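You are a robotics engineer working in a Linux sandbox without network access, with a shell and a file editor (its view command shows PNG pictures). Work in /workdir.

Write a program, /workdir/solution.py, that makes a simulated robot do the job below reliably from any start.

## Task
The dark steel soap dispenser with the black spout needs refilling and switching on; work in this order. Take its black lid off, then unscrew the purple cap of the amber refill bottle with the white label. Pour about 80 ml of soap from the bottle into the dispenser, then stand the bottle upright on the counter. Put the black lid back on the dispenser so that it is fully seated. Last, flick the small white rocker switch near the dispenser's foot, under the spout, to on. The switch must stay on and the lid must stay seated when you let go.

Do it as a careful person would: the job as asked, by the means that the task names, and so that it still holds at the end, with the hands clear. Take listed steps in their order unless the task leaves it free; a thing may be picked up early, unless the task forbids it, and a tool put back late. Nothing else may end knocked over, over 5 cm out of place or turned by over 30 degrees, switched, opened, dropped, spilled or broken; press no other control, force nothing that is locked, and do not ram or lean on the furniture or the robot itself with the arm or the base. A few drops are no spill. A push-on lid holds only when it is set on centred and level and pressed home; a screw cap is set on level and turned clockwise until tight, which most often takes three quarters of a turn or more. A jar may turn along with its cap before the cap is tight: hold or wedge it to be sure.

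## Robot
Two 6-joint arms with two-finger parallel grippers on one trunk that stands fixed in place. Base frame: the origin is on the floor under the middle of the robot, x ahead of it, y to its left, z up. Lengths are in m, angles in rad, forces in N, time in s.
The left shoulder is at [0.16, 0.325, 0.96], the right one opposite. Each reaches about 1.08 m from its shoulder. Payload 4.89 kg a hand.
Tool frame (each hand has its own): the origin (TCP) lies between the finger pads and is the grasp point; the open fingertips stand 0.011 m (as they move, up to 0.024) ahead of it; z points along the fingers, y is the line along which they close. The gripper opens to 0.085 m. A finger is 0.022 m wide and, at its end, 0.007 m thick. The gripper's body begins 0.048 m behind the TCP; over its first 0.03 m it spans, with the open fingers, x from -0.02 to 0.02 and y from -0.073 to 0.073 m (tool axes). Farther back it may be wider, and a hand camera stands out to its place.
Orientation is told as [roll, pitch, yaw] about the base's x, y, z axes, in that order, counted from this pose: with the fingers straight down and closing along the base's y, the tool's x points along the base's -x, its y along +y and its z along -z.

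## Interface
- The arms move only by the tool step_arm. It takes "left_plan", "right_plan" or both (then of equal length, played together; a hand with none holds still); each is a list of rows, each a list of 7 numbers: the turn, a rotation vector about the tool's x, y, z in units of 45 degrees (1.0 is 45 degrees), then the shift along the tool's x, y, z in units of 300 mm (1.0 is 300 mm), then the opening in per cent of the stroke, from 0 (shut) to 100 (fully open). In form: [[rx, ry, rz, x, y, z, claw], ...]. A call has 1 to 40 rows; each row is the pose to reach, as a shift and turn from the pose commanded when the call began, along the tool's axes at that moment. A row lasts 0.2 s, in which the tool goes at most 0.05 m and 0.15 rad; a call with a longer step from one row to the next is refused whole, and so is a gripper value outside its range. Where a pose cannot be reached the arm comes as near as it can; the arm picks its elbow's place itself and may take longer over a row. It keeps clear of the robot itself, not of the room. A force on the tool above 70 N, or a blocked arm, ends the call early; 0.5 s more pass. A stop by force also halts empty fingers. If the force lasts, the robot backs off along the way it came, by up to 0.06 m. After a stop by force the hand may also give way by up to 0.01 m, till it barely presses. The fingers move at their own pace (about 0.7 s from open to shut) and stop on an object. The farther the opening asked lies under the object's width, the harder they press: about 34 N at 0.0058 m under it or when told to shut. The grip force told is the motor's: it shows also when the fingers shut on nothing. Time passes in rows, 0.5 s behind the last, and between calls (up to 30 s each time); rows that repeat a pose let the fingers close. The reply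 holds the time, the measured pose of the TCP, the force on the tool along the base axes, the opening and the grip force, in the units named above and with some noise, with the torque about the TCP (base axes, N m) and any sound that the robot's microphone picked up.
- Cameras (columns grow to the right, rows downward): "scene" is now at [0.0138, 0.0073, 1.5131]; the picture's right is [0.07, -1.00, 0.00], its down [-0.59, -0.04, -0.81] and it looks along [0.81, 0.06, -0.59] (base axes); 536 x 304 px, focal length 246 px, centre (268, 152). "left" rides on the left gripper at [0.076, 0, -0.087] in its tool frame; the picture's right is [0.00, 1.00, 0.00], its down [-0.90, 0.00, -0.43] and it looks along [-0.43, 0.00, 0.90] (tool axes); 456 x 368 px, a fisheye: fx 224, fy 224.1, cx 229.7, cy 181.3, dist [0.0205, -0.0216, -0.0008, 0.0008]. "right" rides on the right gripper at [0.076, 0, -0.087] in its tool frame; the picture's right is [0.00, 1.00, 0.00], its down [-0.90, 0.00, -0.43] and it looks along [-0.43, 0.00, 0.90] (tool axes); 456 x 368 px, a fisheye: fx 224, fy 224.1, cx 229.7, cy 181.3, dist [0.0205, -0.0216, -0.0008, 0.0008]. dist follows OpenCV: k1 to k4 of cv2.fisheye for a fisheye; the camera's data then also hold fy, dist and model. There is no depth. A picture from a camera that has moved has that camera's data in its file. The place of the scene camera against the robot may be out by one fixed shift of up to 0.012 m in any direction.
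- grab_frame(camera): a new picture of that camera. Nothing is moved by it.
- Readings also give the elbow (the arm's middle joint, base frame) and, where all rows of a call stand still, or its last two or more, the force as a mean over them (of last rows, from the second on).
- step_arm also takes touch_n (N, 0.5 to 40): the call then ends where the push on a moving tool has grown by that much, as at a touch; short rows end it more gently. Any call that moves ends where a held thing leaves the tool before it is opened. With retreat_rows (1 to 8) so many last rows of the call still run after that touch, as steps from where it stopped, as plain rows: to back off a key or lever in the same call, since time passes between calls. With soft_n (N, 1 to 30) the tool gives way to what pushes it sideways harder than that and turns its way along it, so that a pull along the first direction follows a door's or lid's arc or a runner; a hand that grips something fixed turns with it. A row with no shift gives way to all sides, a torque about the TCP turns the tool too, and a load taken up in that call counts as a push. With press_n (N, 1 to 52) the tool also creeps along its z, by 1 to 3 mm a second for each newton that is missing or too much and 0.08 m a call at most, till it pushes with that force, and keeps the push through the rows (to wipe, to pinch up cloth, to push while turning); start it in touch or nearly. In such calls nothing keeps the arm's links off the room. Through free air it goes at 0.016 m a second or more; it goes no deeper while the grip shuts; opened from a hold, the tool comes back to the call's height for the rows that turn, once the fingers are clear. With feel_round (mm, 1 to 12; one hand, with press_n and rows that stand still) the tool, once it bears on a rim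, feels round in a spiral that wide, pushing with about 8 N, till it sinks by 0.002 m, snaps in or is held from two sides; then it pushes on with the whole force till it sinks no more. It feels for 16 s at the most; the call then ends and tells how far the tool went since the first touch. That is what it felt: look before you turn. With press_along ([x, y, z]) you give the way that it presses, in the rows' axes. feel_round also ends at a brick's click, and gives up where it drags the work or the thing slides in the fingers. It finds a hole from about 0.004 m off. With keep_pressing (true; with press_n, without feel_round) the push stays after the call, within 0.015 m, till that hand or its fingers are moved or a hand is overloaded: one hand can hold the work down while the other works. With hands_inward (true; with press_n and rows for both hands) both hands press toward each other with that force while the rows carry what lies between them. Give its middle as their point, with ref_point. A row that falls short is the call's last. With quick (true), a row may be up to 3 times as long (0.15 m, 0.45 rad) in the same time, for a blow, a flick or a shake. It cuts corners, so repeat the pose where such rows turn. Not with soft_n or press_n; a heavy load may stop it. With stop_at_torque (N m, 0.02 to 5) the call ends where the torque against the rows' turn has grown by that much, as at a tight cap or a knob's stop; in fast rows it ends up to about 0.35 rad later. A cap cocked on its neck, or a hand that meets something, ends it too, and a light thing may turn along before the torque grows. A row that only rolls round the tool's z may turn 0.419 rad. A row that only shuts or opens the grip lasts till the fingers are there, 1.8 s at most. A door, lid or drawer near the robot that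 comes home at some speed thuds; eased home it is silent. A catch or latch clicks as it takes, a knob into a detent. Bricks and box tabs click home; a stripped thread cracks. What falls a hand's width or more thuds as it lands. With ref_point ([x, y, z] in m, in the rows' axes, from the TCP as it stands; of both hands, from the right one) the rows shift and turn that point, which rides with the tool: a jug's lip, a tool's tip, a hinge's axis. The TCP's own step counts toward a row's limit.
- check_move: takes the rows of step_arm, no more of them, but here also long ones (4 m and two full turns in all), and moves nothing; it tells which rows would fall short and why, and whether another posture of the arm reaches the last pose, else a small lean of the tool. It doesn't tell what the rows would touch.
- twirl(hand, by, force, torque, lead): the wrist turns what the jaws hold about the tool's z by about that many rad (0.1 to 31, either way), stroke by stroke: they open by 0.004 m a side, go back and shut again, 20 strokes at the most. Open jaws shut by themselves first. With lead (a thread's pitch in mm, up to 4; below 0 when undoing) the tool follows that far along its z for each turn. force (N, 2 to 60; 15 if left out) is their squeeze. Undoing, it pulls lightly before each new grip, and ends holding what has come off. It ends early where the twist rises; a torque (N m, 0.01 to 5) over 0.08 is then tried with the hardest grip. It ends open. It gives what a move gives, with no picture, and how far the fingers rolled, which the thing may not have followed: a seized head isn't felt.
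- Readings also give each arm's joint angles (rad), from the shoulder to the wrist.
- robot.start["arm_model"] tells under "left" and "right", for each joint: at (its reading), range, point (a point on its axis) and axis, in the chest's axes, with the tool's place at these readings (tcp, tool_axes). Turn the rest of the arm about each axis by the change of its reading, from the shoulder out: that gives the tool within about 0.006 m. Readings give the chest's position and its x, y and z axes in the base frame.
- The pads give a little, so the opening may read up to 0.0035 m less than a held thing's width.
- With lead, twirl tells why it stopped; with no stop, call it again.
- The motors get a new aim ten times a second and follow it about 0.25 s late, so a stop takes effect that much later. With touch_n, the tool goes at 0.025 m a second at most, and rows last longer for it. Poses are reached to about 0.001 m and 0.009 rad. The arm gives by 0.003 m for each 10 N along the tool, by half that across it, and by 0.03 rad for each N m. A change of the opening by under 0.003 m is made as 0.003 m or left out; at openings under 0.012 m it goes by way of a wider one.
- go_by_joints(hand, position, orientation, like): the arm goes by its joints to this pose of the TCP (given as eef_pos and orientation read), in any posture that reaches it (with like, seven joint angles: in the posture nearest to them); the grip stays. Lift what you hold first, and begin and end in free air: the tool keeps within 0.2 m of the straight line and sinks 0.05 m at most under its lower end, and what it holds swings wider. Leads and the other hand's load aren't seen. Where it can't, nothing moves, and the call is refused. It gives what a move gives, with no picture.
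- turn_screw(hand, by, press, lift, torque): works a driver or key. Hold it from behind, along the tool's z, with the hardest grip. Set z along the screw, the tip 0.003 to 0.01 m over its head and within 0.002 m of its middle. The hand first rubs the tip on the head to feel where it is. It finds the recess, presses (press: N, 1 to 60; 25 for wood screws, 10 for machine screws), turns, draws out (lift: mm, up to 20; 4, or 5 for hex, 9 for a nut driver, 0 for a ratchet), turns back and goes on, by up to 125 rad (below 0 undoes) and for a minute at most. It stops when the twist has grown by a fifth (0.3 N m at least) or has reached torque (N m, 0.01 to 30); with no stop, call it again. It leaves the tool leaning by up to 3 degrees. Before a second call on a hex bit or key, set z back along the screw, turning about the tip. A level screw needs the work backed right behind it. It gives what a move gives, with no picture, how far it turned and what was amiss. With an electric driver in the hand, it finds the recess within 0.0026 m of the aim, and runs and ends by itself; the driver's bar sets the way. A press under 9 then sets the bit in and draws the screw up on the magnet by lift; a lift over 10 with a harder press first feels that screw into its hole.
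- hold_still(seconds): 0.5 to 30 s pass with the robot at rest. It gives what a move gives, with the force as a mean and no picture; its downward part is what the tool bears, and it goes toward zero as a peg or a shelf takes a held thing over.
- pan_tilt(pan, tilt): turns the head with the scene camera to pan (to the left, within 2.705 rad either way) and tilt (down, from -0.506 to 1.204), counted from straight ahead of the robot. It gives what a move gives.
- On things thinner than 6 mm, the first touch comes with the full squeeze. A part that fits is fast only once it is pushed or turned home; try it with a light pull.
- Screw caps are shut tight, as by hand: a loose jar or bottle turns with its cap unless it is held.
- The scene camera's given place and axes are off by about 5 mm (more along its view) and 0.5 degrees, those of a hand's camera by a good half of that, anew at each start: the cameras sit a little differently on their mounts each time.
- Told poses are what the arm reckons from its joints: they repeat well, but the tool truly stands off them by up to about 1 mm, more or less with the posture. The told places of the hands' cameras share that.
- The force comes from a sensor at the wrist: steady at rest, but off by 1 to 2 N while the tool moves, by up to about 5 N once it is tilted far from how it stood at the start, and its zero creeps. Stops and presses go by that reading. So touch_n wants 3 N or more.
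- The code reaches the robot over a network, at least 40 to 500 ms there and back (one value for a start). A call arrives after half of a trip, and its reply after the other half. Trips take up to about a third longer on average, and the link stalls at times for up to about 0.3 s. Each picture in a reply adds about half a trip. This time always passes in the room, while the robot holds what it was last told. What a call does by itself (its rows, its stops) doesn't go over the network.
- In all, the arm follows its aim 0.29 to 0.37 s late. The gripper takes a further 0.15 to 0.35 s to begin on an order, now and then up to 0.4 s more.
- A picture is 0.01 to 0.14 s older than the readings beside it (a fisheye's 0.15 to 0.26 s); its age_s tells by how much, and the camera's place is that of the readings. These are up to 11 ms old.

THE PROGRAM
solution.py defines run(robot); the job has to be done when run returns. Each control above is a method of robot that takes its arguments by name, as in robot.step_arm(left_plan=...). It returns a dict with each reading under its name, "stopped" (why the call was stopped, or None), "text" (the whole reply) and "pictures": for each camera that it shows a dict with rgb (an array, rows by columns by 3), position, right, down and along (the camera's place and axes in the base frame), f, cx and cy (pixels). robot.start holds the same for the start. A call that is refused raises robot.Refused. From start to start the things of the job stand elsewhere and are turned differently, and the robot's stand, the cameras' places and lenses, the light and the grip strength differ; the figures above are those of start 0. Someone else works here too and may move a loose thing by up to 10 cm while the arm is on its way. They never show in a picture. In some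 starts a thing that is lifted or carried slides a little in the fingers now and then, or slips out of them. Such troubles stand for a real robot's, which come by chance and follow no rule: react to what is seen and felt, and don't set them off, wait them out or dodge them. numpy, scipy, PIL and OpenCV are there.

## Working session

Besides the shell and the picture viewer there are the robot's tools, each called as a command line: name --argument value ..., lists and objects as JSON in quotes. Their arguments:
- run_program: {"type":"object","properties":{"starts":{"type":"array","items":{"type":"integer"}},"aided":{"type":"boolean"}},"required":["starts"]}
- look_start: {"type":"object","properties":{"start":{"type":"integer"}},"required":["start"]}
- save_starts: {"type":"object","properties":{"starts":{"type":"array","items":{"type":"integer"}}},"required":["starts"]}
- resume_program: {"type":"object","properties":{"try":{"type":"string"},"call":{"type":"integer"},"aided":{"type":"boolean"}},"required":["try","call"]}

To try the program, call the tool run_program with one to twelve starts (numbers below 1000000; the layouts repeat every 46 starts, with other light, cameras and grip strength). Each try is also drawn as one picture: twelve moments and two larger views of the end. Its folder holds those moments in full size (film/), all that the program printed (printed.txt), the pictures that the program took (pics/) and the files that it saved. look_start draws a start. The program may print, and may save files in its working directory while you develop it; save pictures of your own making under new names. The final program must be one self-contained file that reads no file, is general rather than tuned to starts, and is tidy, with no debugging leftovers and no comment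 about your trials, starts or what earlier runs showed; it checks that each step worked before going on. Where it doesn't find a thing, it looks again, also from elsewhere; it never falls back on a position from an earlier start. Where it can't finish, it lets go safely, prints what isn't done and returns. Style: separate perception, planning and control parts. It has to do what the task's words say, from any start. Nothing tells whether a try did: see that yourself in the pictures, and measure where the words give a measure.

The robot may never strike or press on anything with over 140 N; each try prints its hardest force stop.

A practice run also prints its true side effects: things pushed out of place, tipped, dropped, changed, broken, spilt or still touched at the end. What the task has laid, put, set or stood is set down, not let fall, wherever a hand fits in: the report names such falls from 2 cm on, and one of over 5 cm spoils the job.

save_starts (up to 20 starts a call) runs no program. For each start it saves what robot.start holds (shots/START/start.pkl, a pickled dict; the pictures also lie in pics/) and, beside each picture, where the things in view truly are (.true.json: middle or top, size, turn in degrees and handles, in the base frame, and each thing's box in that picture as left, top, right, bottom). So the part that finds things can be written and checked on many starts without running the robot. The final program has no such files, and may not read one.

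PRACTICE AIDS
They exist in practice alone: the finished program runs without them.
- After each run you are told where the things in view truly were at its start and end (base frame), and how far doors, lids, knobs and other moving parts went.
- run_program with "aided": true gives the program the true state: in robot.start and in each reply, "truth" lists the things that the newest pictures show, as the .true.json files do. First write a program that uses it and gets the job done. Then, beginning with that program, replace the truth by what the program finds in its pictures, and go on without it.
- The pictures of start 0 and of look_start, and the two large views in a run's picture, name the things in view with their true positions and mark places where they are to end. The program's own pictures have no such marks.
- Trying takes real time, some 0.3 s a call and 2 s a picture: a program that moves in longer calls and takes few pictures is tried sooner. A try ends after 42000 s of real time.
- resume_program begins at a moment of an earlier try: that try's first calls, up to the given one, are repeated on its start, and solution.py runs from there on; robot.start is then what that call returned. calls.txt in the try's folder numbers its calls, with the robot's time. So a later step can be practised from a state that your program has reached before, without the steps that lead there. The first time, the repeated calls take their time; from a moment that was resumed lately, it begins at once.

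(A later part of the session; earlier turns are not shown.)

View /workdir/runs/045_start89/film.png

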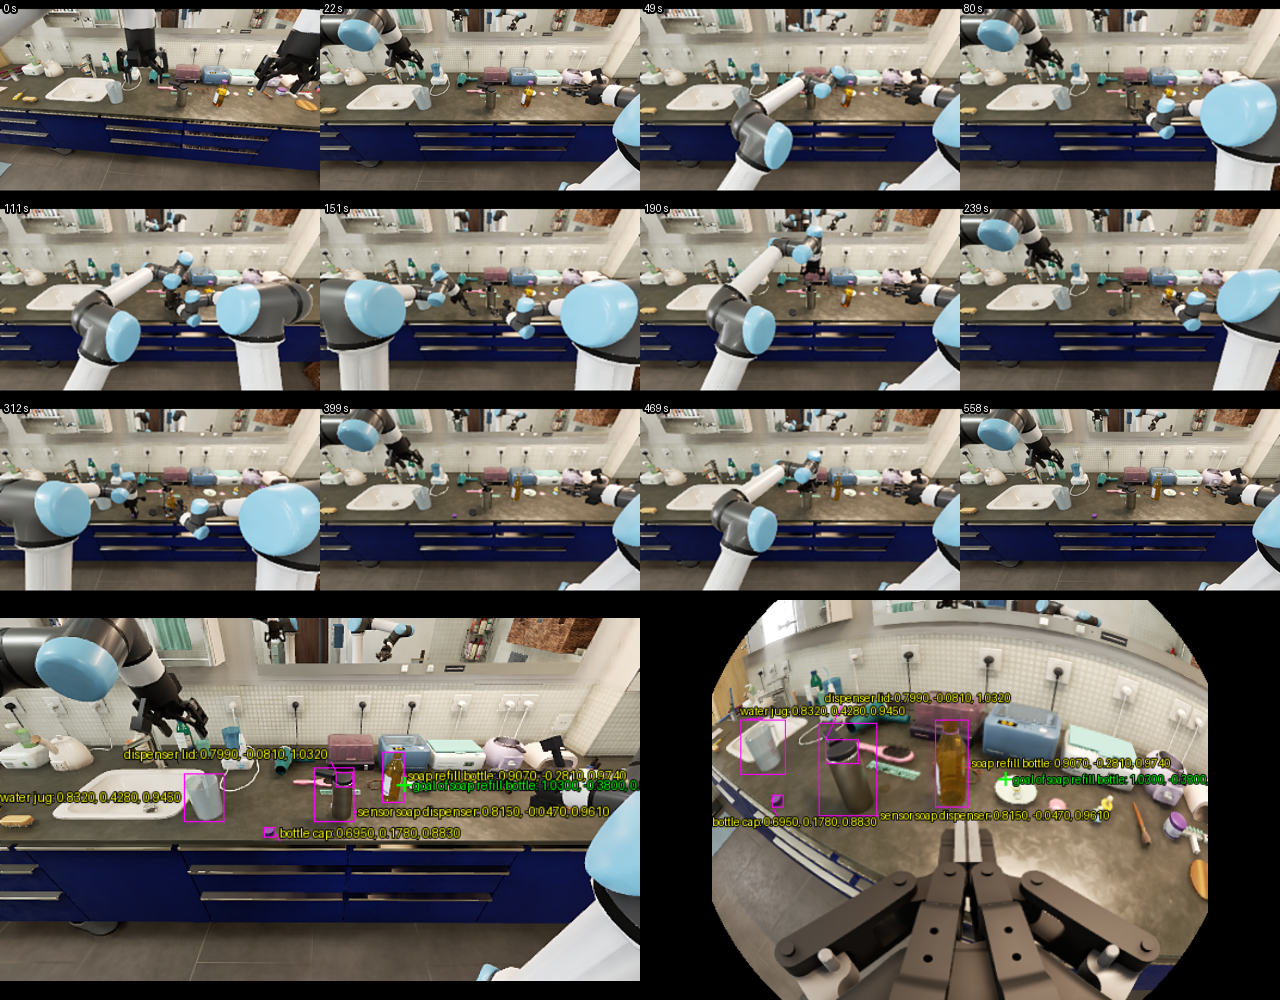

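```bash
cd /workdir; sed -n 900,1420p solution.py
```

```text
        return Pose(third + z * self.length, axes_along(z, turn(z * self.side * roll) @ -link)), tubes

    def slack(self, joints):
        """How far the arm is from a stretched elbow, a joint's stop, and a straight or folded wrist, as a length."""
        span = np.sqrt(self.upper ** 2 + self.lower ** 2 + 2 * self.upper * self.lower * np.cos(joints[3]))
        to_stops = np.minimum(joints - self.range[:, 0], self.range[:, 1] - joints)[[0, 1, 4, 5, 6]].min()
        to_wrist_limits = min(abs(joints[5]) - deg(12), deg(143) - abs(joints[5]))
        return min(self.upper + self.lower - span - 0.001, 0.05 * to_stops, 0.1 * to_wrist_limits)

    def balls(self, joints, pose, width):
        """Balls (x, y, z, radius) that fill the arm; the last four are the fingers."""
        links = [np.linspace([*a, radius], [*b, radius], count)
                 for (a, b, radius), count in zip(self.frames(joints)[1], (13, 6, 6, 6))]
        tip, half = finger_reach(width), width / 2
        camera = [(0.084, 0, -0.102, 0.031), (0.05, 0, -0.115, 0.02)]
        palm = [(-0.035, 0, -0.096, 0.017), (-0.025, 0.025, -0.096, 0.017), (-0.025, -0.025, -0.096, 0.017)]
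        inner_link = np.linspace((0.013, -0.083), (half + 0.008, tip - 0.051), 5)[2:]
        hand = camera + palm + [(x, side * y, z, 0.01) for x in (-0.012, 0.012) for side in (-1, 1)
                                for y, z in inner_link]
        for y, z, radius in ((0.02, -0.075, 0.022), (0.04 + 0.2 * width, -0.066, 0.018),
                             (half + 0.014, tip - 0.056, 0.016),
                             (half + 0.005, tip - 0.032, 0.011), (half + 0.004, tip - 0.011, 0.011)):
            hand += [(0, y, z, radius), (0, -y, z, radius)]
        return np.vstack(links + [placed(np.array(hand), pose)])


def placed(balls, pose):
    return np.column_stack([pose.point(balls[:, :3]), balls[:, 3]])


def foot_balls(radii, x=0.0, size=0.007):
    return [(*point, size) for point in ring(np.subtract(radii, size), size, x, count=8)]


# What each thing fills where it stands, as slabs: (x of the middle, half length, half width, rounding, bottom, top).
SLABS = {
    "dispenser": [(BODY_X, 0, 0, BODY_RADIUS, 0, RIM_HEIGHT + LID_HEIGHT),
                  (0.07, 0.036, 0.014, 0.003, 0.146, SPOUT_TOP),
                  (0.04, 0.002, 0.01, 0.004, 0.015, RIM_HEIGHT)],
    "bottle": [(0, 0, 0, BOTTLE_RADIUS, 0, 0.152), (0, 0, 0, 0.022, 0, CAP_TOP)],
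    "beam": [(0.092, 0.02, 0.01, 0.005, 0, RIM_HEIGHT)],  # where the live sensor would see a hand
    "lid": [(0, 0, 0, LID_RADII[1], 0, LID_HEIGHT)],
    "cap": [(0, 0, 0, CAP_RADIUS, 0, CAP_TOP - CAP_BOTTOM)],
}
# What it fills when carried, as balls in its own frame.
CARRIED = {
    "dispenser": np.array([(BODY_X, 0, z, BODY_RADIUS) for z in (0.04, 0.07, 0.1, 0.13)]
                          + foot_balls([BODY_RADIUS], BODY_X)
                          + [(x, 0, 0.162, 0.019) for x in (0.05, 0.072, 0.094)]),
    "bottle": np.array([(0, 0, z, BOTTLE_RADIUS) for z in (0.04, 0.07, 0.1, 0.13)] + foot_balls([BOTTLE_RADIUS])
                       + [(0, 0, 0.166, 0.021), (0, 0, 0.19, 0.014)]),
    "lid": np.array(foot_balls(LID_RADII)),
    "cap": np.array(foot_balls([CAP_RADIUS])),
}
FOOT_RADIUS = {"dispenser": 0.046, "bottle": BOTTLE_RADIUS, "lid": LID_RADII[1], "cap": CAP_RADIUS}


def distance_to(name, pose, points):
    x, y, z = pose.local(points).T
    gaps = []
    for middle, length, width, rounding, bottom, top in SLABS[name]:
        level = np.hypot(np.maximum(np.abs(x - middle) - length, 0), np.maximum(np.abs(y) - width, 0)) - rounding
        gaps.append(np.hypot(np.maximum(level, 0), np.maximum(np.maximum(bottom - z, z - top), 0)))
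    return np.min(gaps, axis=0)


def detours(start, goal, sidesteps):
    """Corners of ways between two poses, the plainest first: straight, backing off, over things, stepping aside."""
    def over(first, last, rise):
        if rise is None:
            return [first, last]
        top = max(first.at[2], last.at[2]) + rise
        return [first, first.raised(top - first.at[2]), last.raised(top - last.at[2]), last]

    def extra_length(way):
        back_out, back_in, rise = way
        return back_out + back_in + (-0.01 if rise is None else 2 * rise)

    ways = itertools.product((0, 0.05, 0.1, 0.16), (0, 0.05, 0.1, 0.16), (None, 0, 0.03, 0.07, 0.12, 0.18))
    for back_out, back_in, rise in sorted(ways, key=extra_length):
        yield over(start.backed(back_out), goal.backed(back_in), rise)
    dice = np.random.default_rng(0)
    for size in np.linspace(0.3, 1, sidesteps):
        first, last = (end.shifted(size * dice.uniform([-0.15, -0.15, -0.03], [0.15, 0.15, 0.1])
                                   * (dice.random() < 0.7)) for end in (start, goal))
        yield over(first, last, None if dice.random() < 0.5 else 0.2 * size * dice.random())


@dataclass(frozen=True)
class Load:
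    name: str
    seat: Pose  # the thing's pose in the tool's frame


@dataclass(frozen=True)
class World:
    """All that planning knows. `things` are those that stand free; `bulk` is the balls that each arm fills."""
    arms: dict
    counter: Counter
    things: dict
    bulk: dict = field(default_factory=dict)
    allowance: float = 0.0  # is added to every clearance
    barred: tuple = ()  # grasps on the way to which a hand has met something

    def having(self, **poses):
        """The same world with things put elsewhere, or taken out by None."""
        return replace(self, things={name: pose for name, pose in {**self.things, **poses}.items() if pose is not None})

    def without_arms(self):
        return replace(self, bulk={})

    def with_arm(self, hand, poses, width, load=None):
        """The same world with an arm filling all of some poses."""
        balls = np.vstack([self.balls(hand, pose, width, load) for pose in poses])
        return replace(self, bulk={**self.bulk, hand: balls})

    def balls(self, hand, pose, width, load=None):
        joints = self.arms[hand].joints(pose)
        own = np.zeros((0, 4)) if joints is None else self.arms[hand].balls(joints, pose, width)
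        return np.vstack([placed(CARRIED[load.name], pose @ load.seat), own]) if load else own

    def clearance(self, hand, poses, width, load=None, touching=(), enough=MARGIN):
        """The least room that an arm has over some poses; it stops early once that is under `enough`.
        The fingers may come as near as they like to the things named in `touching`, and a load to the bare counter."""
        least, arm, others = np.inf, self.arms[hand], self.bulk.get(OTHER[hand], ())
        first = len(CARRIED[load.name]) if load else 0
        for pose in poses:
            joints = arm.joints(pose)
            if joints is None:
                return -1.0
            balls = self.balls(hand, pose, width, load)
            points, radii = balls[:, :3], balls[:, 3]
            over_top, from_clutter = self.counter.distance(points) - radii
            gaps = [arm.slack(joints), over_top[first:-4 if touching else None].min(), from_clutter.min()]
            for name, place in self.things.items():
                gaps.append((distance_to(name, place, points) - radii)[:-4 if name in touching else None].min())
            if len(others):
                gaps.append((cdist(points, others[:, :3]) - radii[:, None] - others[:, 3]).min() - 0.005)
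            least = min(least, min(gaps) + self.allowance)
            if least < enough:
                break
        return least

    def spots_for(self, name, wish, clear_of=(), step=0.02, overhang=-0.012):
        """Places on bare counter where a thing can stand clear of the others and of some balls,
        the nearest and least crowded first."""
        spots = grid_round(np.r_[wish[:2], self.counter.level], 0.6, step)
        spots = spots[self.counter.room_at(spots) >= FOOT_RADIUS[name] - overhang]
        crowding = np.maximum(FOOT_RADIUS[name] + 0.04 - self.counter.distance(spots)[1], 0)
        for spot in spots[np.argsort(np.linalg.norm(spots - wish, axis=1) + 3 * crowding)]:
            own = placed(CARRIED[name][np.abs(CARRIED[name][:, 0]) < BODY_RADIUS], Pose(spot))
            gaps = [(distance_to(other, pose, own[:, :3]) - own[:, 3]).min()
                    for other, pose in self.things.items() if other != name]
            if len(clear_of):
                gaps.append((cdist(own[:, :3], clear_of[:, :3]) - own[:, 3:] - clear_of[:, 3]).min())
            if min(gaps, default=1.0) >= 0.025:
                yield spot

    def route(self, hand, start, goal, width, load=None, touching=(), stride=0.035):
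        """Poses that lead to a goal through free space, giving things a wide berth if possible, else a narrow one."""
        ends = [self.clearance(hand, [pose], width, load, touching) for pose in (start, goal)]
        if ends[1] < 0:
            return None
        for wanted, sidesteps in ((0.018, 0), (MARGIN, 400)):
            needed = min(wanted, min(ends) - 0.002)
            for corners in detours(start, goal, sidesteps):
                path = self.join(hand, [start, *corners, goal], stride)
                if path and self.keeps_clear(hand, path, width, load, touching, needed, wanted):
                    return path
        return None

    def keeps_clear(self, hand, path, width, load, touching, near_ends, between):
        middle = [pose for pose in path if min(pose.gap_to(end)[0] for end in (path[0], path[-1])) > 0.07]
        return (self.clearance(hand, middle, width, load, touching, between) >= between
                and self.clearance(hand, path, width, load, touching, near_ends) >= near_ends)

    def join(self, hand, corners, stride):
        """Straight legs between corners; the wrist rolls the long way round where the short way meets its stop."""
        arm, path = self.arms[hand], [corners[0]]
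        for corner in corners[1:]:
            before, after = arm.joints(path[-1]), arm.joints(corner)
            if before is None or after is None:
                return None
            stops = [corner]
            if abs(after[6] - before[6]) > 2.0:
                stops = [Pose(path[-1].at + (corner.at - path[-1].at) * part,
                              arm.frames(before + (after - before) * part)[0].axes)
                         for part in (0.25, 0.5, 0.75)] + stops
            for stop in stops:
                if max(path[-1].gap_to(stop)) > 1e-5:
                    path += path[-1].line_to(stop, stride)
        return path


# ======================================================================================
# Planning: grasps, places and the paths of the single steps
# ======================================================================================

AMPLE = 0.015  # clearance beyond which one pose is as good as another
PINCH = 0.004  # how much of the margin may be given up where there is no other way
STANDOFF, CAP_STANDOFF, LIFT = {LEFT: 0.065, RIGHT: 0.10}, 0.045, 0.008
LID_SEAT = Pose(UP * RIM_HEIGHT)
GRIP_WIDTH = {"dispenser": 0.072, "bottle": 0.063, "lid": 0.0684, "cap": 0.033}
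STEADYING_GRIP = (0.068, deg(8))  # height of the TCP over the counter, and dip of the tool
BOTTLE_GRIP = (0.10, deg(5))
BODY_GRIP_HEIGHT, CAP_GRIP_HEIGHT = 0.134, 0.2075
BOTTLE_IN_HAND = Load("bottle", side_pose(UP * BOTTLE_GRIP[0], 0.0, BOTTLE_GRIP[1]).inverse())
OVERTURNING_LEANS = deg([-42, 72])  # of the tool, in taking an upturned lid up and in setting it down
POKE_HEIGHT, POKE_STANDOFF, POKE_CORNER = 0.042, 0.07, np.array([0.010, 0.006, 0.022])


def either_way(*degrees):
    return deg([0, *(sign * angle for angle in degrees for sign in (1, -1))])


def way_in(grasp, standoff):
    return [grasp.backed(distance) for distance in np.linspace(0, standoff, 5)]


def roomiest(candidates, room):
    """The first candidate with ample room; else one with about the most; None if none has enough."""
    best, needed = None, MARGIN
    for candidate in candidates:
        found = room(candidate)
        if found >= AMPLE:
            return candidate
        if found >= needed:
            best, needed = candidate, found + 0.002
    return best


def at_a_pinch(plan, world, *arguments):
    """A plan with the usual clearance, or else with less: nothing stands exactly where it was meant to."""
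    tight = replace(world, allowance=PINCH)
    worlds = [world, tight] + ([replace(tight, barred=())] if world.barred else [])
    return next(filter(None, (plan(world, *arguments) for world in worlds)), None)


def grasp_room(world, hand, name, grasp, standoff=None):
    if any(np.less(grasp.gap_to(pose), (0.012, 0.1)).all() for pose in world.barred):
        return -1.0
    return world.clearance(hand, way_in(grasp, standoff or STANDOFF[hand]), WIDE_OPEN, touching=[name])


def holding_room(world, hand, load, place):
    """Room for holding a load just over a place."""
    grasp = (place @ load.seat.inverse()).raised(LIFT)
    return world.having(**{load.name: None}).clearance(hand, [grasp], GRIP_WIDTH[load.name], load, [load.name])


def setting_room(world, hand, load, place):
    """Room for setting a load down at a place and drawing the open hand back."""
    held = holding_room(world, hand, load, place)
    if held < MARGIN:
        return held
    return min(held, grasp_room(world.having(**{load.name: place}), hand, load.name, place @ load.seat.inverse()))


def can_carry(world, hand, load, start, place):
    goal = (place @ load.seat.inverse()).raised(LIFT)
    return bool(world.having(**{load.name: None}).route(hand, start, goal, GRIP_WIDTH[load.name], load, [load.name]))


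SWINGS = either_way(10, 20, 30, 40, 50, 60, 70, 80)
SWINGS_DOWN = np.sort(SWINGS)[-4::-1]


def side_grasps(world, foot, height, dip, swings=SWINGS):
    bearing = world.arms[RIGHT].bearing(foot)
    return [side_pose(foot + UP * height, bearing + swing, dip) for swing in swings]


def lid_grips(lid, leans=either_way(10, 20, 30, 42), across=False):
    """Grips on the ends of the oval lid, or across it, with the lower corners of the fingertips a little above
    its underside. The more the tool leans, the nearer those come to the lid's middle."""
    grips, width = [], 2 * LID_RADII[0] if across else GRIP_WIDTH["lid"]
    for lean, side in itertools.product(leans, (np.pi, 0.0)):
        way, azimuth = -1 if lean < 0 else 1, lid.yaw + side + across * np.pi / 2
        corner = lid.at + UP * 0.003 + way * heading(azimuth) * (0.015 * abs(lean) - FINGER_HALF_WIDTH)
        from_corner = np.array([way * FINGER_HALF_WIDTH, 0.0, -finger_reach(width)])
        grips.append(overhead_pose(corner, azimuth, lean) @ Pose(from_corner))
    return grips


def body_grips(dispenser):
    """Grips from above on the dispenser's body, with the spout between the fingers."""
    return [overhead_pose(dispenser.point((BODY_X, 0, BODY_GRIP_HEIGHT)), dispenser.yaw + side + swing, lean)
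            for lean in either_way(15, 28, 42) for swing in either_way(25) for side in (np.pi, 0.0)]


def plan_lid_pull(world):
    grips = lid_grips(world.things["dispenser"] @ LID_SEAT)
    return roomiest(grips, lambda grip: grasp_room(world, LEFT, "dispenser", grip))


def plan_steadying(world):
    """A side grasp on the dispenser that leaves the other hand room at the lid."""
    def room(grasp):
        own = grasp_room(world.without_arms(), RIGHT, "dispenser", grasp)
        return own if own >= MARGIN and plan_lid_pull(world.with_arm(RIGHT, [grasp], GRIP_WIDTH["dispenser"])) else -1.0

    return roomiest(side_grasps(world, world.things["dispenser"].point((BODY_X, 0, 0)), *STEADYING_GRIP), room)


def plan_lid_pick(world):
    """A grip on the lid where it lies that also serves to put it on."""
    lid, seated = world.things["lid"], world.things["dispenser"] @ LID_SEAT
    return roomiest(lid_grips(lid), lambda grip: min(
        grasp_room(world, LEFT, "lid", grip), grasp_room(world, LEFT, "dispenser", seated @ lid.inverse() @ grip)))


def plan_lid_fetch(world):
    """Any grip on the lid where it lies."""
    grips = lid_grips(world.things["lid"]) + lid_grips(world.things["lid"], across=True)
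    return roomiest(grips, lambda grip: grasp_room(world, LEFT, "lid", grip))


def plan_overturning_grip(world):
    grips = lid_grips(world.things["lid"], OVERTURNING_LEANS[:1])
    return roomiest(grips, lambda grip: grasp_room(world, LEFT, "lid", grip))


def plan_overturning(world, load, tool):
    """A place where the held lid stands on its edge, leaning so far that it tips onto its other face when let go."""
    spots = itertools.islice(world.spots_for("lid", tool.at, step=0.03, overhang=-0.02), 120)
    for spot, swing in itertools.product(spots, either_way(15, 30, 45, 60)):
        azimuth = world.arms[LEFT].bearing(spot) + swing
        lid = overhead_pose(spot, azimuth, OVERTURNING_LEANS[1]) @ load.seat
        edge = min(lid.point(ring(LID_RADII, LID_HEIGHT)), key=lambda point: point[2])
        place = lid.shifted(spot + LID_RADII[0] * heading(azimuth) - edge)
        if (setting_room(world, LEFT, load, place) >= MARGIN
                and plan_lid_fetch(world.having(lid=Pose.standing(spot, azimuth)))
                and can_carry(world, LEFT, load, tool, place)):
            return place
    return None


def plan_bottle_grasp(world, swings=SWINGS):
    grasps = side_grasps(world, world.things["bottle"].at, *BOTTLE_GRIP, swings)
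    return roomiest(grasps, lambda grasp: grasp_room(world, RIGHT, "bottle", grasp))


def plan_twist(world):
    """A grip on the cap from which the wrist can roll all the way round."""
    bottle = world.things["bottle"]
    bearing = world.arms[LEFT].bearing(bottle.at)
    grips = [Pose(bottle.point(UP * CAP_GRIP_HEIGHT), axes_along(-bottle.axes[:, 2], -heading(bearing + roll)))
             for roll in either_way(50, 100, 140)]
    fits = grasp_room(world, LEFT, "bottle", grips[0], CAP_STANDOFF) >= MARGIN
    return grips[0] if fits and world.clearance(LEFT, grips, 0.05, touching=["bottle"]) >= MARGIN else None


def bottle_places(world, load, spot, swings=SWINGS):
    """The held bottle upright on a spot, for each direction that the hand may come from."""
    grasps = side_grasps(world, spot, 0, 0, swings)
    return [Pose.standing(spot, azimuth_of(grasp.axes[:, 2]) - azimuth_of(load.seat.axes[2])) for grasp in grasps]


def plan_bottle_place(world, load, spots, suits=lambda world: True):
    """The first of some spots on which the held bottle can be stood, and which suits what follows."""
    for spot in spots:
        if suits(world.without_arms().having(bottle=Pose(spot))):
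            place = roomiest(bottle_places(world, load, spot), lambda place: setting_room(world, RIGHT, load, place))
            if place and suits(world.having(bottle=place).with_arm(
                    RIGHT, [place @ load.seat.inverse()], GRIP_WIDTH["bottle"])):
                return place
    return None


def plan_twist_place(world, load=BOTTLE_IN_HAND):
    """A place where the other hand reaches the cap. The bottle stays in the hand, so that may be at the very edge."""
    dispenser = world.things["dispenser"].at
    spots = (spot for overhang in (-0.012, 0.008)
             for spot in world.spots_for("bottle", dispenser - [0, 0.2, 0], (), 0.015, overhang)
             if spot[1] < dispenser[1])
    return plan_bottle_place(world, load, spots, plan_twist)


def plan_bottle_turn(world, load):
    """A place nearer to the dispenser, where both cameras get at the bottle, and a good turn, clockwise if possible."""
    here = world.things["bottle"]
    spots = itertools.islice(world.spots_for("bottle", (here.at + world.things["dispenser"].at) / 2, step=0.04), 80)
    places = (place for spot in spots for place in bottle_places(world, load, spot, -SWINGS_DOWN)
              if abs(wrap(place.yaw - here.yaw)) > deg(45))
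    return next((place for place in places if setting_room(world, RIGHT, load, place) >= AMPLE), None)


def plan_rest(world, hand, load, tool, wish, clear_of, suits):
    """A place on the counter near `wish` for what a hand holds at `tool`, which suits what follows."""
    def room(place):
        found = setting_room(world, hand, load, place)
        above = Pose(np.r_[(place @ load.seat.inverse()).at[:2], tool.at[2]], tool.axes)
        found = min(found, world.clearance(hand, [above], GRIP_WIDTH[load.name], load) + MARGIN)
        if found < MARGIN or not suits(world.without_arms().having(**{load.name: place})):
            return -1.0
        return found if can_carry(world, hand, load, tool, place) else -1.0

    spots = itertools.islice(world.spots_for(load.name, wish, clear_of, 0.025), 400)
    yaw = (tool @ load.seat).yaw
    return roomiest((Pose.standing(spot, yaw + swing) for spot in spots for swing in either_way(45, 90)), room)


def plan_body_grip(world, goal):
    """A grip with which the dispenser can be taken up where it stands and set down at a goal."""
    def room(grip):
        found = grasp_room(world, LEFT, "dispenser", grip)
        return found if found < MARGIN else min(found, moving_room(world, grip, goal, setting_room))

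    return roomiest(body_grips(world.things["dispenser"]), room)


def moving_room(world, grip, goal, room_at_goal):
    """Room at the goal for the dispenser in a grip; none if the wrist would meet its stop on the way."""
    load, arm = Load("dispenser", grip.inverse() @ world.things["dispenser"]), world.arms[LEFT]
    room = room_at_goal(world, LEFT, load, goal)
    if room < MARGIN or abs(arm.joints(grip)[6] - arm.joints(goal @ load.seat.inverse())[6]) >= np.pi:
        return -1.0
    return room


def plan_dispenser_place(world, needs):
    """The nearest place to which the dispenser can be moved so that all the planners in `needs` find a way."""
    here = world.things["dispenser"]
    for spot in itertools.islice(world.spots_for("dispenser", here.at, step=0.03), 150):
        for swing in either_way(45, 90):
            place = Pose.standing(spot, here.yaw + swing)
            farther = place.shifted(0.015 * heading(world.arms[RIGHT].bearing(spot)))
            worlds = [world.having(dispenser=pose, bottle=None) for pose in (farther, place)]
            if plan_body_grip(world, place) and all(need(moved) for moved in worlds for need in needs):
                return place
    return None


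def plan_way_home(world, home):
    """The dispenser's own place, or else the nearest one to which it can be moved."""
    spots = itertools.chain([home.at], itertools.islice(world.spots_for("dispenser", home.at, step=0.015), 100))
    places = (Pose.standing(spot, home.yaw + swing) for spot in spots for swing in either_way(15))
    return next((place for place in places if plan_body_grip(world, place)), None)


STEEPEST, POUR_MARGIN = deg(RETAINED[0][1]), 0.008


def tilt_leaving(millilitres):
    return deg(np.interp(millilitres, *zip(*RETAINED)))


@dataclass(frozen=True)
class Pour:
    """A way to pour: the hand points along `azimuth` and rolls the mouth to its left (`side` 1) or right (-1)."""
    azimuth: float
    side: int
    rise: float

    def pose(self, dispenser, seat, tilt):
        toward = heading(self.azimuth + self.side * np.pi / 2)
        axes = turn(np.cross(UP, toward) * tilt) @ turn(UP * (self.azimuth - azimuth_of(seat.axes[2])))
        height = RIM_HEIGHT + 0.046 + self.rise + 0.05 * max(np.cos(tilt), 0)
        short = np.interp(tilt, deg([0, 40, 60, 70]), [0.14, 0.08, 0.02, 0.003])
        mouth = dispenser.point((BODY_X, 0, height)) - toward * short
        return Pose(mouth - axes[:, 2] * MOUTH_HEIGHT, axes) @ seat.inverse()

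    def sweep(self, dispenser, seat):
        return [self.pose(dispenser, seat, tilt) for tilt in deg([100, 0, 126, 80, 60, 40, 20])]


def possible_pours(world, load):
    world, dispenser = world.having(bottle=None).without_arms(), world.things["dispenser"]
    bearing = world.arms[RIGHT].bearing(dispenser.at)
    pours = [Pour(bearing + swing, side, rise)
             for rise in (0.0, 0.016) for side in (1, -1) for swing in either_way(15, 30, 45, 60)]
    return (pour for pour in pours if world.clearance(
        RIGHT, pour.sweep(dispenser, load.seat), GRIP_WIDTH["bottle"], load, enough=POUR_MARGIN) >= POUR_MARGIN)


def plan_pour(world):
    return next(possible_pours(world, BOTTLE_IN_HAND), None)


def plan_watched_pour(world, load, tool, passed_over=0):
    """A pour for the bottle held at `tool`, and poses from which the other hand can watch the dispenser meanwhile.
    The first few pours may be `passed_over` until the others have been considered."""
    dispenser, pours = world.things["dispenser"], list(possible_pours(world, load))
    for pour in pours[passed_over:] + pours[:passed_over]:
        busy = world.with_arm(RIGHT, pour.sweep(dispenser, load.seat) + [tool], GRIP_WIDTH["bottle"], load)
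        looks = [look for distance, slant in ((0.32, 48), (0.4, 60), (0.48, 45))
                 for look in plan_looks(busy, LEFT, dispenser.at + UP * 0.1, distance, deg(slant))]
        if looks:
            return pour, looks
    return None


@dataclass(frozen=True)
class Poke:
    """A push on the rocker's upper half with one corner of the shut fingers. The hand comes from the side, at
    `angle` to the push, so that it is never under the spout, whose sensor would let soap out."""
    angle: float

    def pose(self, dispenser, depth=0.0, height=POKE_HEIGHT):
        inward = -dispenser.axes[:, 0]
        axes = turn(np.cross(UP, inward) * deg(14)) @ side_pose(UP, azimuth_of(inward) + self.angle, deg(8)).axes
        corner = POKE_CORNER * [1, np.sign(self.angle), 1]
        return Pose(dispenser.point((SWITCH_X - depth, 0, height)) - axes @ corner, axes)

    def ready(self, dispenser):
        return self.pose(dispenser, -0.013)

    def sweep(self, dispenser):
        return way_in(self.ready(dispenser), POKE_STANDOFF) + [self.pose(dispenser)]


def plan_poke(world):
    dispenser = world.things["dispenser"]
    return roomiest([Poke(deg(angle)) for angle in (65, -65, 58, -58, 72, -72)],
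                    lambda poke: world.clearance(RIGHT, poke.sweep(dispenser), 0.0, touching=["dispenser"]))


def plan_switching(world, grips=None):
    """The grip that holds the dispenser, the place and turn at which the switch can be reached, and the poke."""
    world, here = world.without_arms(), world.things["dispenser"]
    grips = grips or [grip for grip in body_grips(here) if grasp_room(world, LEFT, "dispenser", grip) >= MARGIN]
```

```bash
cd /workdir; sed -n 1420,1850p solution.py
```

```text
    grips = grips or [grip for grip in body_grips(here) if grasp_room(world, LEFT, "dispenser", grip) >= MARGIN]
    spots = itertools.chain([here.at], itertools.islice(world.spots_for("dispenser", here.at, step=0.04), 60))
    for spot, swing in itertools.product(spots, either_way(*range(15, 166, 15))):
        place = Pose.standing(spot, here.yaw + swing)
        moved = world.having(dispenser=place)
        if plan_poke(moved):
            for grip in grips:
                if moving_room(world, grip, place, holding_room) >= MARGIN:
                    poke = plan_poke(moved.with_arm(LEFT, [place @ here.inverse() @ grip], GRIP_WIDTH["dispenser"]))
                    if poke:
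                        return grip, place, poke
    return None


def plan_looks(world, hand, target, distance, slant):
    """Poses from which a hand's camera has a free sight of a point; those from the arm's own side first."""
    bearing, looks = world.arms[hand].bearing(target), []
    for swing in either_way(50, 80, 25):
        pose = (viewing_pose if hand == LEFT else side_viewing_pose)(target, bearing + swing, slant, distance)
        sight = np.linspace(pose.point(CAMERA_AT), target, 12)[:-3]
        blocks = [distance_to(name, place, sight).min() for name, place in world.things.items()]
        blocks += [(cdist(sight, balls[:, :3]) - balls[:, 3]).min()
                   for owner, balls in world.bulk.items() if owner != hand]
        if min(blocks, default=1.0) > 0.004 and world.clearance(hand, [pose], WIDE_OPEN, enough=AMPLE) >= AMPLE:
            looks.append(pose)
    return looks


# ======================================================================================
# Control: robot calls
# ======================================================================================

class Setback(Exception):
    """Something did not go as planned; the step has to start over."""


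def require(result, trouble):
    if not result:
        raise Setback(trouble)
    return result


class Driver:
    """Turns poses into rows, and replies into poses, forces, sounds and views."""

    def __init__(self, robot):
        self.robot, self.reading, self.sounds = robot, robot.start, set()
        self.opening = {hand: self.width(hand) for hand in OTHER}
        self.mounts = {hand: [] for hand in OTHER}  # every reading of each camera's offset

    def call(self, control, **arguments):
        try:
            self.reading = getattr(self.robot, control)(**arguments)
        except self.robot.Refused as refusal:
            raise Setback(f"{control} was refused: {refusal}") from refusal
        heard = [line for line in self.reading["text"].splitlines() if line.startswith("heard")]
        self.sounds.update(re.findall(r"\w+", " ".join(heard)))
        return self.reading

    def pose(self, hand):
        axes = Rotation.from_euler("xyz", self.reading[f"{hand}_orientation"]).as_matrix() @ FINGERS_DOWN
        return Pose(np.array(self.reading[f"{hand}_eef_pos"], float), axes)

    def width(self, hand):
        return self.reading[f"{hand}_gripper_width"]

    def force(self, hand):
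        return np.array(self.reading[f"{hand}_wrist_force"], float)

    def wait(self, seconds):
        self.call("hold_still", seconds=seconds)

    def play(self, hand, poses, **options):
        """Runs one call through some poses and tells whether it got to their end."""
        start, claw = self.pose(hand), float(np.clip(100 * self.opening[hand] / WIDE_OPEN, 0, 100))
        rows = [np.r_[turn_vector(start.axes.T @ pose.axes) / deg(45), start.local(pose.at) / 0.3, claw].tolist()
                for pose in poses]
        return not self.call("step_arm", **{f"{hand}_plan": rows}, **options)["stopped"]

    def follow(self, hand, path, **options):
        """Goes along a path through free space."""
        for first in range(0, len(path), 38):
            poses = self.pose(hand).line_to(path[first]) + path[first + 1:first + 38]
            finished = self.play(hand, (poses + poses[-1:])[-40:], **options)
            require(finished, f"the {hand} hand was stopped: {self.reading['stopped']}")
            distance, angle = self.pose(hand).gap_to(poses[-1])
            require(distance < 0.012 and angle < 0.08, f"the {hand} hand fell short of its goal")

    def move(self, hand, goal, stride=0.025, **options):
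        self.follow(hand, self.pose(hand).line_to(goal, stride), **options)

    def push(self, hand, shift, stride=0.002, **options):
        """A short straight move that may meet something; tells whether it was stopped."""
        poses = self.pose(hand).line_to(self.pose(hand).shifted(shift), stride)
        return not self.play(hand, poses + poses[-1:], **options)

    def grip(self, hand, opening):
        """Sets the opening and gives the width that the fingers come to."""
        self.opening[hand] = opening
        self.play(hand, [self.pose(hand)] * 3)
        return self.width(hand)

    def go_by_joints(self, hand, pose, joints):
        angles = Rotation.from_matrix(pose.axes @ FINGERS_DOWN).as_euler("xyz")
        self.call("go_by_joints", hand=hand, position=pose.at.tolist(), orientation=angles.tolist(),
                  like=joints.tolist())

    def view(self, camera):
        picture = self.robot.grab_frame(camera=camera)["pictures"][camera]
        if camera not in OTHER:
            return View(picture)
        tool, width, mounts = self.pose(camera), self.width(camera), self.mounts[camera]
        if width > WIDE_OPEN - 0.001 or not mounts:
            mounts.append(measure_mount(View(picture, tool, width)))
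        return View(picture, tool, width, np.median(mounts, axis=0))


# ======================================================================================
# Control: keeping track of the things
# ======================================================================================

WORKSPACE, WORKSPACE_REACH = np.array([0.8, 0.0, 0.88]), (0.33, 0.65)
PARKED = {LEFT: viewing_pose((0.52, 0.34, 1.32), deg(-10), deg(48), 0.0),
          RIGHT: side_pose((0.58, -0.44, 1.18), deg(22), deg(18))}
LOOKOUTS = [  # high over the counter, one round after another
    {LEFT: viewing_pose((0.56, -0.05, 1.34), 0.0, deg(45), 0.0),
     RIGHT: side_pose((0.60, -0.22, 1.22), deg(15), deg(24))},
    {LEFT: viewing_pose((0.62, 0.15, 1.33), deg(-15), deg(32), 0.0),
     RIGHT: side_pose((0.66, -0.10, 1.24), deg(10), deg(32))},
    {LEFT: viewing_pose((0.62, 0.50, 1.33), deg(-30), deg(40), 0.0),
     RIGHT: side_pose((0.68, -0.55, 1.22), deg(35), deg(24))},
]
FOUND, CERTAIN = 0.36, 0.5  # outline scores
SEARCHES = {"dispenser": search_dispenser, "bottle": search_bottle, "lid": search_lid, "cap": search_cap}


class Scene:
    """Where the things are: those that stand free, and those in the hands."""

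    def __init__(self, driver, arms):
        self.driver, self.arms = driver, arms
        self.shapes = {"dispenser": CLOSED_DISPENSER, "bottle": CAPPED_BOTTLE, "lid": LID, "cap": CAP}
        self.places, self.loads, self.counter = {}, {LEFT: None, RIGHT: None}, None
        self.seen_in = {}  # the latest views of each thing since it last moved
        self.barred, self.sensor_live = [], False

    def carried(self, hand):
        """The hand's load, unless that stands on the counter."""
        load = self.loads[hand]
        return load if load and load.name not in self.places else None

    @property
    def world(self):
        world = World(self.arms, self.counter, dict(self.places), barred=tuple(self.barred))
        for hand in OTHER:
            world = world.with_arm(hand, [self.driver.pose(hand)], self.driver.width(hand), self.carried(hand))
        return world.having(beam=self.places.get("dispenser")) if self.sensor_live else world

    def view(self, camera, target):
        """A new view without the hand's own load and the parts of other arms that are nearer than a target."""
        view = self.driver.view(camera)
        for hand, balls in self.world.bulk.items():
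            if hand != camera:
                nearer = np.linalg.norm(balls[:, :3] - view.eye, axis=1) < np.linalg.norm(target - view.eye)
                view.blank_balls(balls[nearer])
            elif self.carried(hand):
                view.blank_shape(view.usable, self.shapes[self.loads[hand].name], view.tool @ self.loads[hand].seat)
        return view

    def put(self, name, place):
        self.places[name], self.seen_in[name] = self.counter.under(place), []

    def reshape(self, name, shape):
        self.shapes[name], self.seen_in[name] = shape, []

    def search(self, name, views, middle, reach):
        return SEARCHES[name](self.shapes[name], views, np.r_[middle[:2], self.counter.level], reach, self.counter)

    def survey(self, views):
        """Finds the bottle, the counter that it stands on, and the dispenser; tells whether both were there."""
        bottle = search_bottle(self.shapes["bottle"], views, WORKSPACE, WORKSPACE_REACH, height_reach=0.12)
        if bottle.score < FOUND:
            return False
        middle = np.r_[WORKSPACE[:2], bottle.pose.at[2]]
        dispenser = search_dispenser(self.shapes["dispenser"], views, middle, WORKSPACE_REACH)
        if dispenser.score < FOUND:
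            return False
        found = {"bottle": bottle.pose, "dispenser": dispenser.pose}
        level = np.mean([pose.at[2] for pose in found.values()])
        self.counter = Counter(views, level, [(self.shapes[name], pose) for name, pose in found.items()])
        for name, pose in found.items():
            self.put(name, pose)
        return True

    def fit_standing(self, name, views, guess, reaches=WIDE_FIT, height=0.001, turning=True):
        spread = standing_spread(0.006, height, 0.1 if turning and name in ("dispenser", "lid") else FIXED)
        return fit_outline(self.shapes[name], views, self.counter.under(guess), spread, reaches)

    def look_about(self, name, hand, view, match):
        """Weighs a doubtful match against the best ones round about, with the help of the other cameras."""
        before = self.places[name]
        others = [self.view(camera, before.at) for camera in ("scene", OTHER[hand])]
        guesses = [self.search(name, views, before.at, 0.13).pose for views in ([view] + others, [view])]
        rivals = [self.fit_standing(name, [view], guess) for guess in guesses]

        def support(candidate):
            seconds = [self.fit_standing(name, [other], candidate.pose, reaches=(4, 3, 2)) for other in others]
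            backing = np.mean([second.score if second.shown > 0.4 else FOUND for second in seconds])
            return candidate.score + backing + 0.06 * (candidate is match)

        return max([match] + [rival for rival in rivals if rival.shown > 0.25], key=support)

    def track(self, name, hand, close=False):
        """Looks at a standing thing with a hand's camera: where it was, and round about if it is not there.
        From `close` by, where little of it shows, only a clear match near its known place counts."""
        before, turning = self.places[name], hand == LEFT or not close
        view = self.view(hand, before.at + UP * 0.1)
        match = self.fit_standing(name, [view], before, turning=turning)
        if close and (match.score < (FOUND + CERTAIN) / 2 or before.gap_to(match.pose)[0] > 0.01):
            return before
        if match.score < CERTAIN and not close:
            match = self.look_about(name, hand, view, match)
        require(match.score >= FOUND, f"the {name} is not where it was")
        distance, angle = before.gap_to(self.counter.under(match.pose))
        self.seen_in[name] = (self.seen_in[name][-2:] if distance < 0.004 and angle < 0.1 else []) + [view]
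        refined = self.fit_standing(name, self.seen_in[name], match.pose, (4, 3, 2, 2), 0.003, turning).pose
        if hand == RIGHT and match.score >= CERTAIN:
            self.counter.note_level(refined.at[2])
        self.places[name] = self.counter.under(refined)
        return self.places[name]

    def holds(self, hand, name):
        narrowest = 2 * LID_RADII[0] if name == "lid" else GRIP_WIDTH[name]
        return narrowest - 0.007 < self.driver.width(hand) < GRIP_WIDTH[name] + 0.007

    def check_load(self, hand):
        """Looks how the load sits between the pads, where it may have slid or tilted."""
        load, tool = self.loads[hand], self.driver.pose(hand)
        require(self.holds(hand, load.name), f"the {load.name} is not in the hand")
        match = fit_held(load.name, self.shapes[load.name], self.driver.view(hand), tool @ load.seat)
        if match.score >= FOUND:
            self.loads[hand] = Load(load.name, tool.inverse() @ match.pose)
        return self.loads[hand]


# ======================================================================================
# Control: handling
# ======================================================================================

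class Hands:
    """Travelling, grasping, carrying and setting down, each checked as it goes."""

    def __init__(self, driver, scene):
        self.driver, self.scene = driver, scene

    def try_travel(self, hand, goal, touching=(), allowance=0.0):
        """Goes to a pose if there is a free way to it, and tells whether there was."""
        load, world = self.scene.carried(hand), replace(self.scene.world, allowance=allowance)
        stride = 0.02 if load else 0.035
        path = world.route(hand, self.driver.pose(hand), goal, self.driver.width(hand), load, touching, stride)
        if path:
            self.driver.follow(hand, path[1:] or [goal])
        return bool(path)

    def travel(self, hand, goal, touching=()):
        arrived = self.try_travel(hand, goal, touching) or self.try_travel(hand, goal, touching, PINCH)
        require(arrived, f"the {hand} hand has no free way")

    def park(self, hand):
        if max(self.driver.pose(hand).gap_to(PARKED[hand])) > 0.02:
            self.travel(hand, PARKED[hand])

    def visit(self, hand, poses):
        """Goes to one pose after another, leaving out those to which there is no way."""
        return (pose for pose in poses if self.try_travel(hand, pose))

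    def find(self, name, near):
        """Looks for a thing round a place, first from where the hands wait and then from close by."""
        scene = self.scene
        views = [scene.view(camera, near) for camera in ("scene", RIGHT, LEFT)]
        match = scene.search(name, views, near, 0.3)
        target = (match.pose.at if match.score >= FOUND else np.r_[near[:2], scene.counter.level]) + UP * 0.05
        for _ in self.visit(LEFT, plan_looks(scene.world, LEFT, target, 0.33, deg(40))[:4]):
            views.append(scene.view(LEFT, target))
            match = scene.fit_standing(name, views[3:], scene.search(name, views[-3:], near, 0.3).pose)
            if match.score >= CERTAIN:
                break
        self.park(LEFT)
        if match.score >= FOUND:
            scene.put(name, match.pose)
        return match.score >= FOUND

    def approach(self, hand, name, plan, standoff=None):
        """Brings the open fingers round a standing thing. It is looked at before each stretch of the way,
        and the grasp is planned anew if it has moved."""
        standoff, steadied = standoff or STANDOFF[hand], getattr(self.scene.loads[OTHER[hand]], "name", None) == name
        for _ in range(4):
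            planned_for = self.scene.places[name]
            grasp = require(at_a_pinch(plan, self.scene.world), f"there is no room to reach the {name}")

            def aim():
                """The grasp as it goes with the thing; one from the side need not turn with it."""
                now = self.scene.places[name]
                return now @ planned_for.inverse() @ grasp if hand == LEFT else grasp.shifted(now.at - planned_for.at)

            lookout = grasp.backed(standoff + 0.06).raised(0.03 if hand == RIGHT else 0.0)
            far = (self.driver.pose(hand).gap_to(grasp)[0] > 2 * standoff
                   and self.scene.world.clearance(hand, [lookout], WIDE_OPEN) >= AMPLE)
            for stage in (None, 1.0, 0.5, 0.0) if far else (1.0, 0.5, 0.0):
                goal = lookout if stage is None else aim().backed(stage * standoff)
                if stage in (None, 1.0):
                    self.travel(hand, goal)
                else:
                    self.feel_in(hand, aim(), stage * standoff, 0.01)
                distance, angle = planned_for.gap_to(self.scene.track(name, hand, close=stage == 0 or steadied))
                if distance > 0.012 or angle > 0.2:
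                    self.driver.move(hand, goal if stage is None else goal.backed((1 - stage) * standoff))
                    break
            else:
                self.feel_in(hand, aim(), 0.0, 0.004)
                return
        raise Setback(f"the {name} does not stay where it is")

    def feel_in(self, hand, grasp, short, stride):
        """Goes to some way short of a grasp. If the hand meets something, another grasp is taken next time."""
        try:
            self.driver.move(hand, grasp.backed(short), stride, touch_n=8)
        except Setback:
            self.scene.barred.append(grasp)
            raise

    def close(self, hand, name, place):
        self.driver.grip(hand, 0.0)
        seat = self.driver.pose(hand).inverse() @ place
        middle = seat.point((BODY_X if name == "dispenser" else 0.0, 0.0, 0.0))
        self.scene.loads[hand] = Load(name, seat.shifted([0.0, -middle[1], 0.0]))
        require(self.scene.holds(hand, name), f"the fingers did not close on the {name}")

    def grasp(self, hand, name, plan):
        if not self.scene.loads[hand]:
            self.approach(hand, name, plan)
            self.close(hand, name, self.scene.places[name])

    def lift(self, hand):
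        """Takes the load just off the counter, so that it is carried low."""
        if not self.scene.carried(hand):
            self.driver.move(hand, self.driver.pose(hand).raised(LIFT), 0.004)
            del self.scene.places[self.scene.loads[hand].name]
        return self.scene.check_load(hand)

    def set_down(self, hand, place):
        """Carries the load to a place and lowers it until the counter bears it; the grip stays."""
        name = self.lift(hand).name
        for _ in range(3):
            self.travel(hand, (place @ self.scene.loads[hand].seat.inverse()).raised(LIFT), [name])
            distance, angle = (self.driver.pose(hand) @ self.scene.check_load(hand).seat).gap_to(place.raised(LIFT))
            if distance < 0.004 and angle < 0.04:
                break
        self.lower(hand, LIFT + 0.012)
        rests = self.driver.pose(hand) @ self.scene.loads[hand].seat
        self.scene.put(name, Pose.standing(rests.at, 0.0 if name in ("bottle", "cap") else rests.yaw))

    def lower(self, hand, farthest):
        name = self.scene.loads[hand].name
        require(self.driver.push(hand, -UP * farthest, 0.0012, touch_n=3.5), f"the {name} did not meet the counter")
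        require(self.scene.holds(hand, name), f"the {name} is not in the hand")

    def lay_aside(self, hand, wish, clear_of=(), suits=lambda world: True):
        load = self.lift(hand)
        place = at_a_pinch(plan_rest, self.scene.world, hand, load, self.driver.pose(hand), wish, clear_of, suits)
        self.set_down(hand, require(place, f"there is no place for the {load.name}"))
        self.release(hand)

    def release(self, hand):
        self.driver.grip(hand, WIDE_OPEN)
        self.scene.loads[hand] = None
        self.draw_back(hand)

    def draw_back(self, hand):
        """Backs the empty hand off, as far as there is room behind it."""
        tool, world = self.driver.pose(hand), self.scene.world

        def room(pose):
            return world.clearance(hand, [pose], self.driver.width(hand), touching=world.things)

        least = min(room(tool), MARGIN) - MARGIN
        way_out = tool.line_to(tool.backed(STANDOFF[hand]), 0.015)
        self.driver.play(hand, [tool, *itertools.takewhile(lambda pose: room(pose) >= least, way_out)])

    def free(self, hand):
        """Gets a hand empty and away from the things, whatever it was doing."""
        load, tool = self.scene.carried(hand), self.driver.pose(hand)
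        if load and self.scene.holds(hand, load.name):
            self.lay_aside(hand, (tool @ load.seat).at)
        elif self.scene.loads[hand]:
            self.release(hand)
        elif tool.at[2] < self.scene.counter.level + CAP_TOP + 0.03:
            self.draw_back(hand)

    def bear_down(self, hand, newtons):
        """Presses the load down with about so much force; the arm's give serves as the spring."""
        for _ in range(4):
            missing = newtons - self.driver.force(hand)[2]
            if abs(missing) < 0.15 * newtons + 1:
                break
            self.driver.push(hand, -UP * np.clip(missing * 0.0003, -0.012, 0.005))


# ======================================================================================
# The job
# ======================================================================================

WANTED_ML, SHORT_ML = 80.0, 7.0
CLEAR_LEVEL = 4.0  # lead of the best soap level over any other
LID_PULL = 0.035
SETBACKS_ALLOWED = 8
TROUBLES = (Setback, ArithmeticError, LookupError, ValueError, cv2.error)


class Job:
    """The steps. Each can be begun again after `recover`, whatever part of it was done before."""

    def __init__(self, robot):
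        self.driver = Driver(robot)
        self.scene = Scene(self.driver, {hand: Arm(robot.start, hand) for hand in OTHER})
        self.hands = Hands(self.driver, self.scene)
        self.home = self.left_at = None  # where the dispenser belongs, and where the robot last left it
        self.bottle_home = self.first_level = None
        self.tilt_reached, self.pours_failed = 0.0, 0
        self.lid_loose = self.switched = False
```

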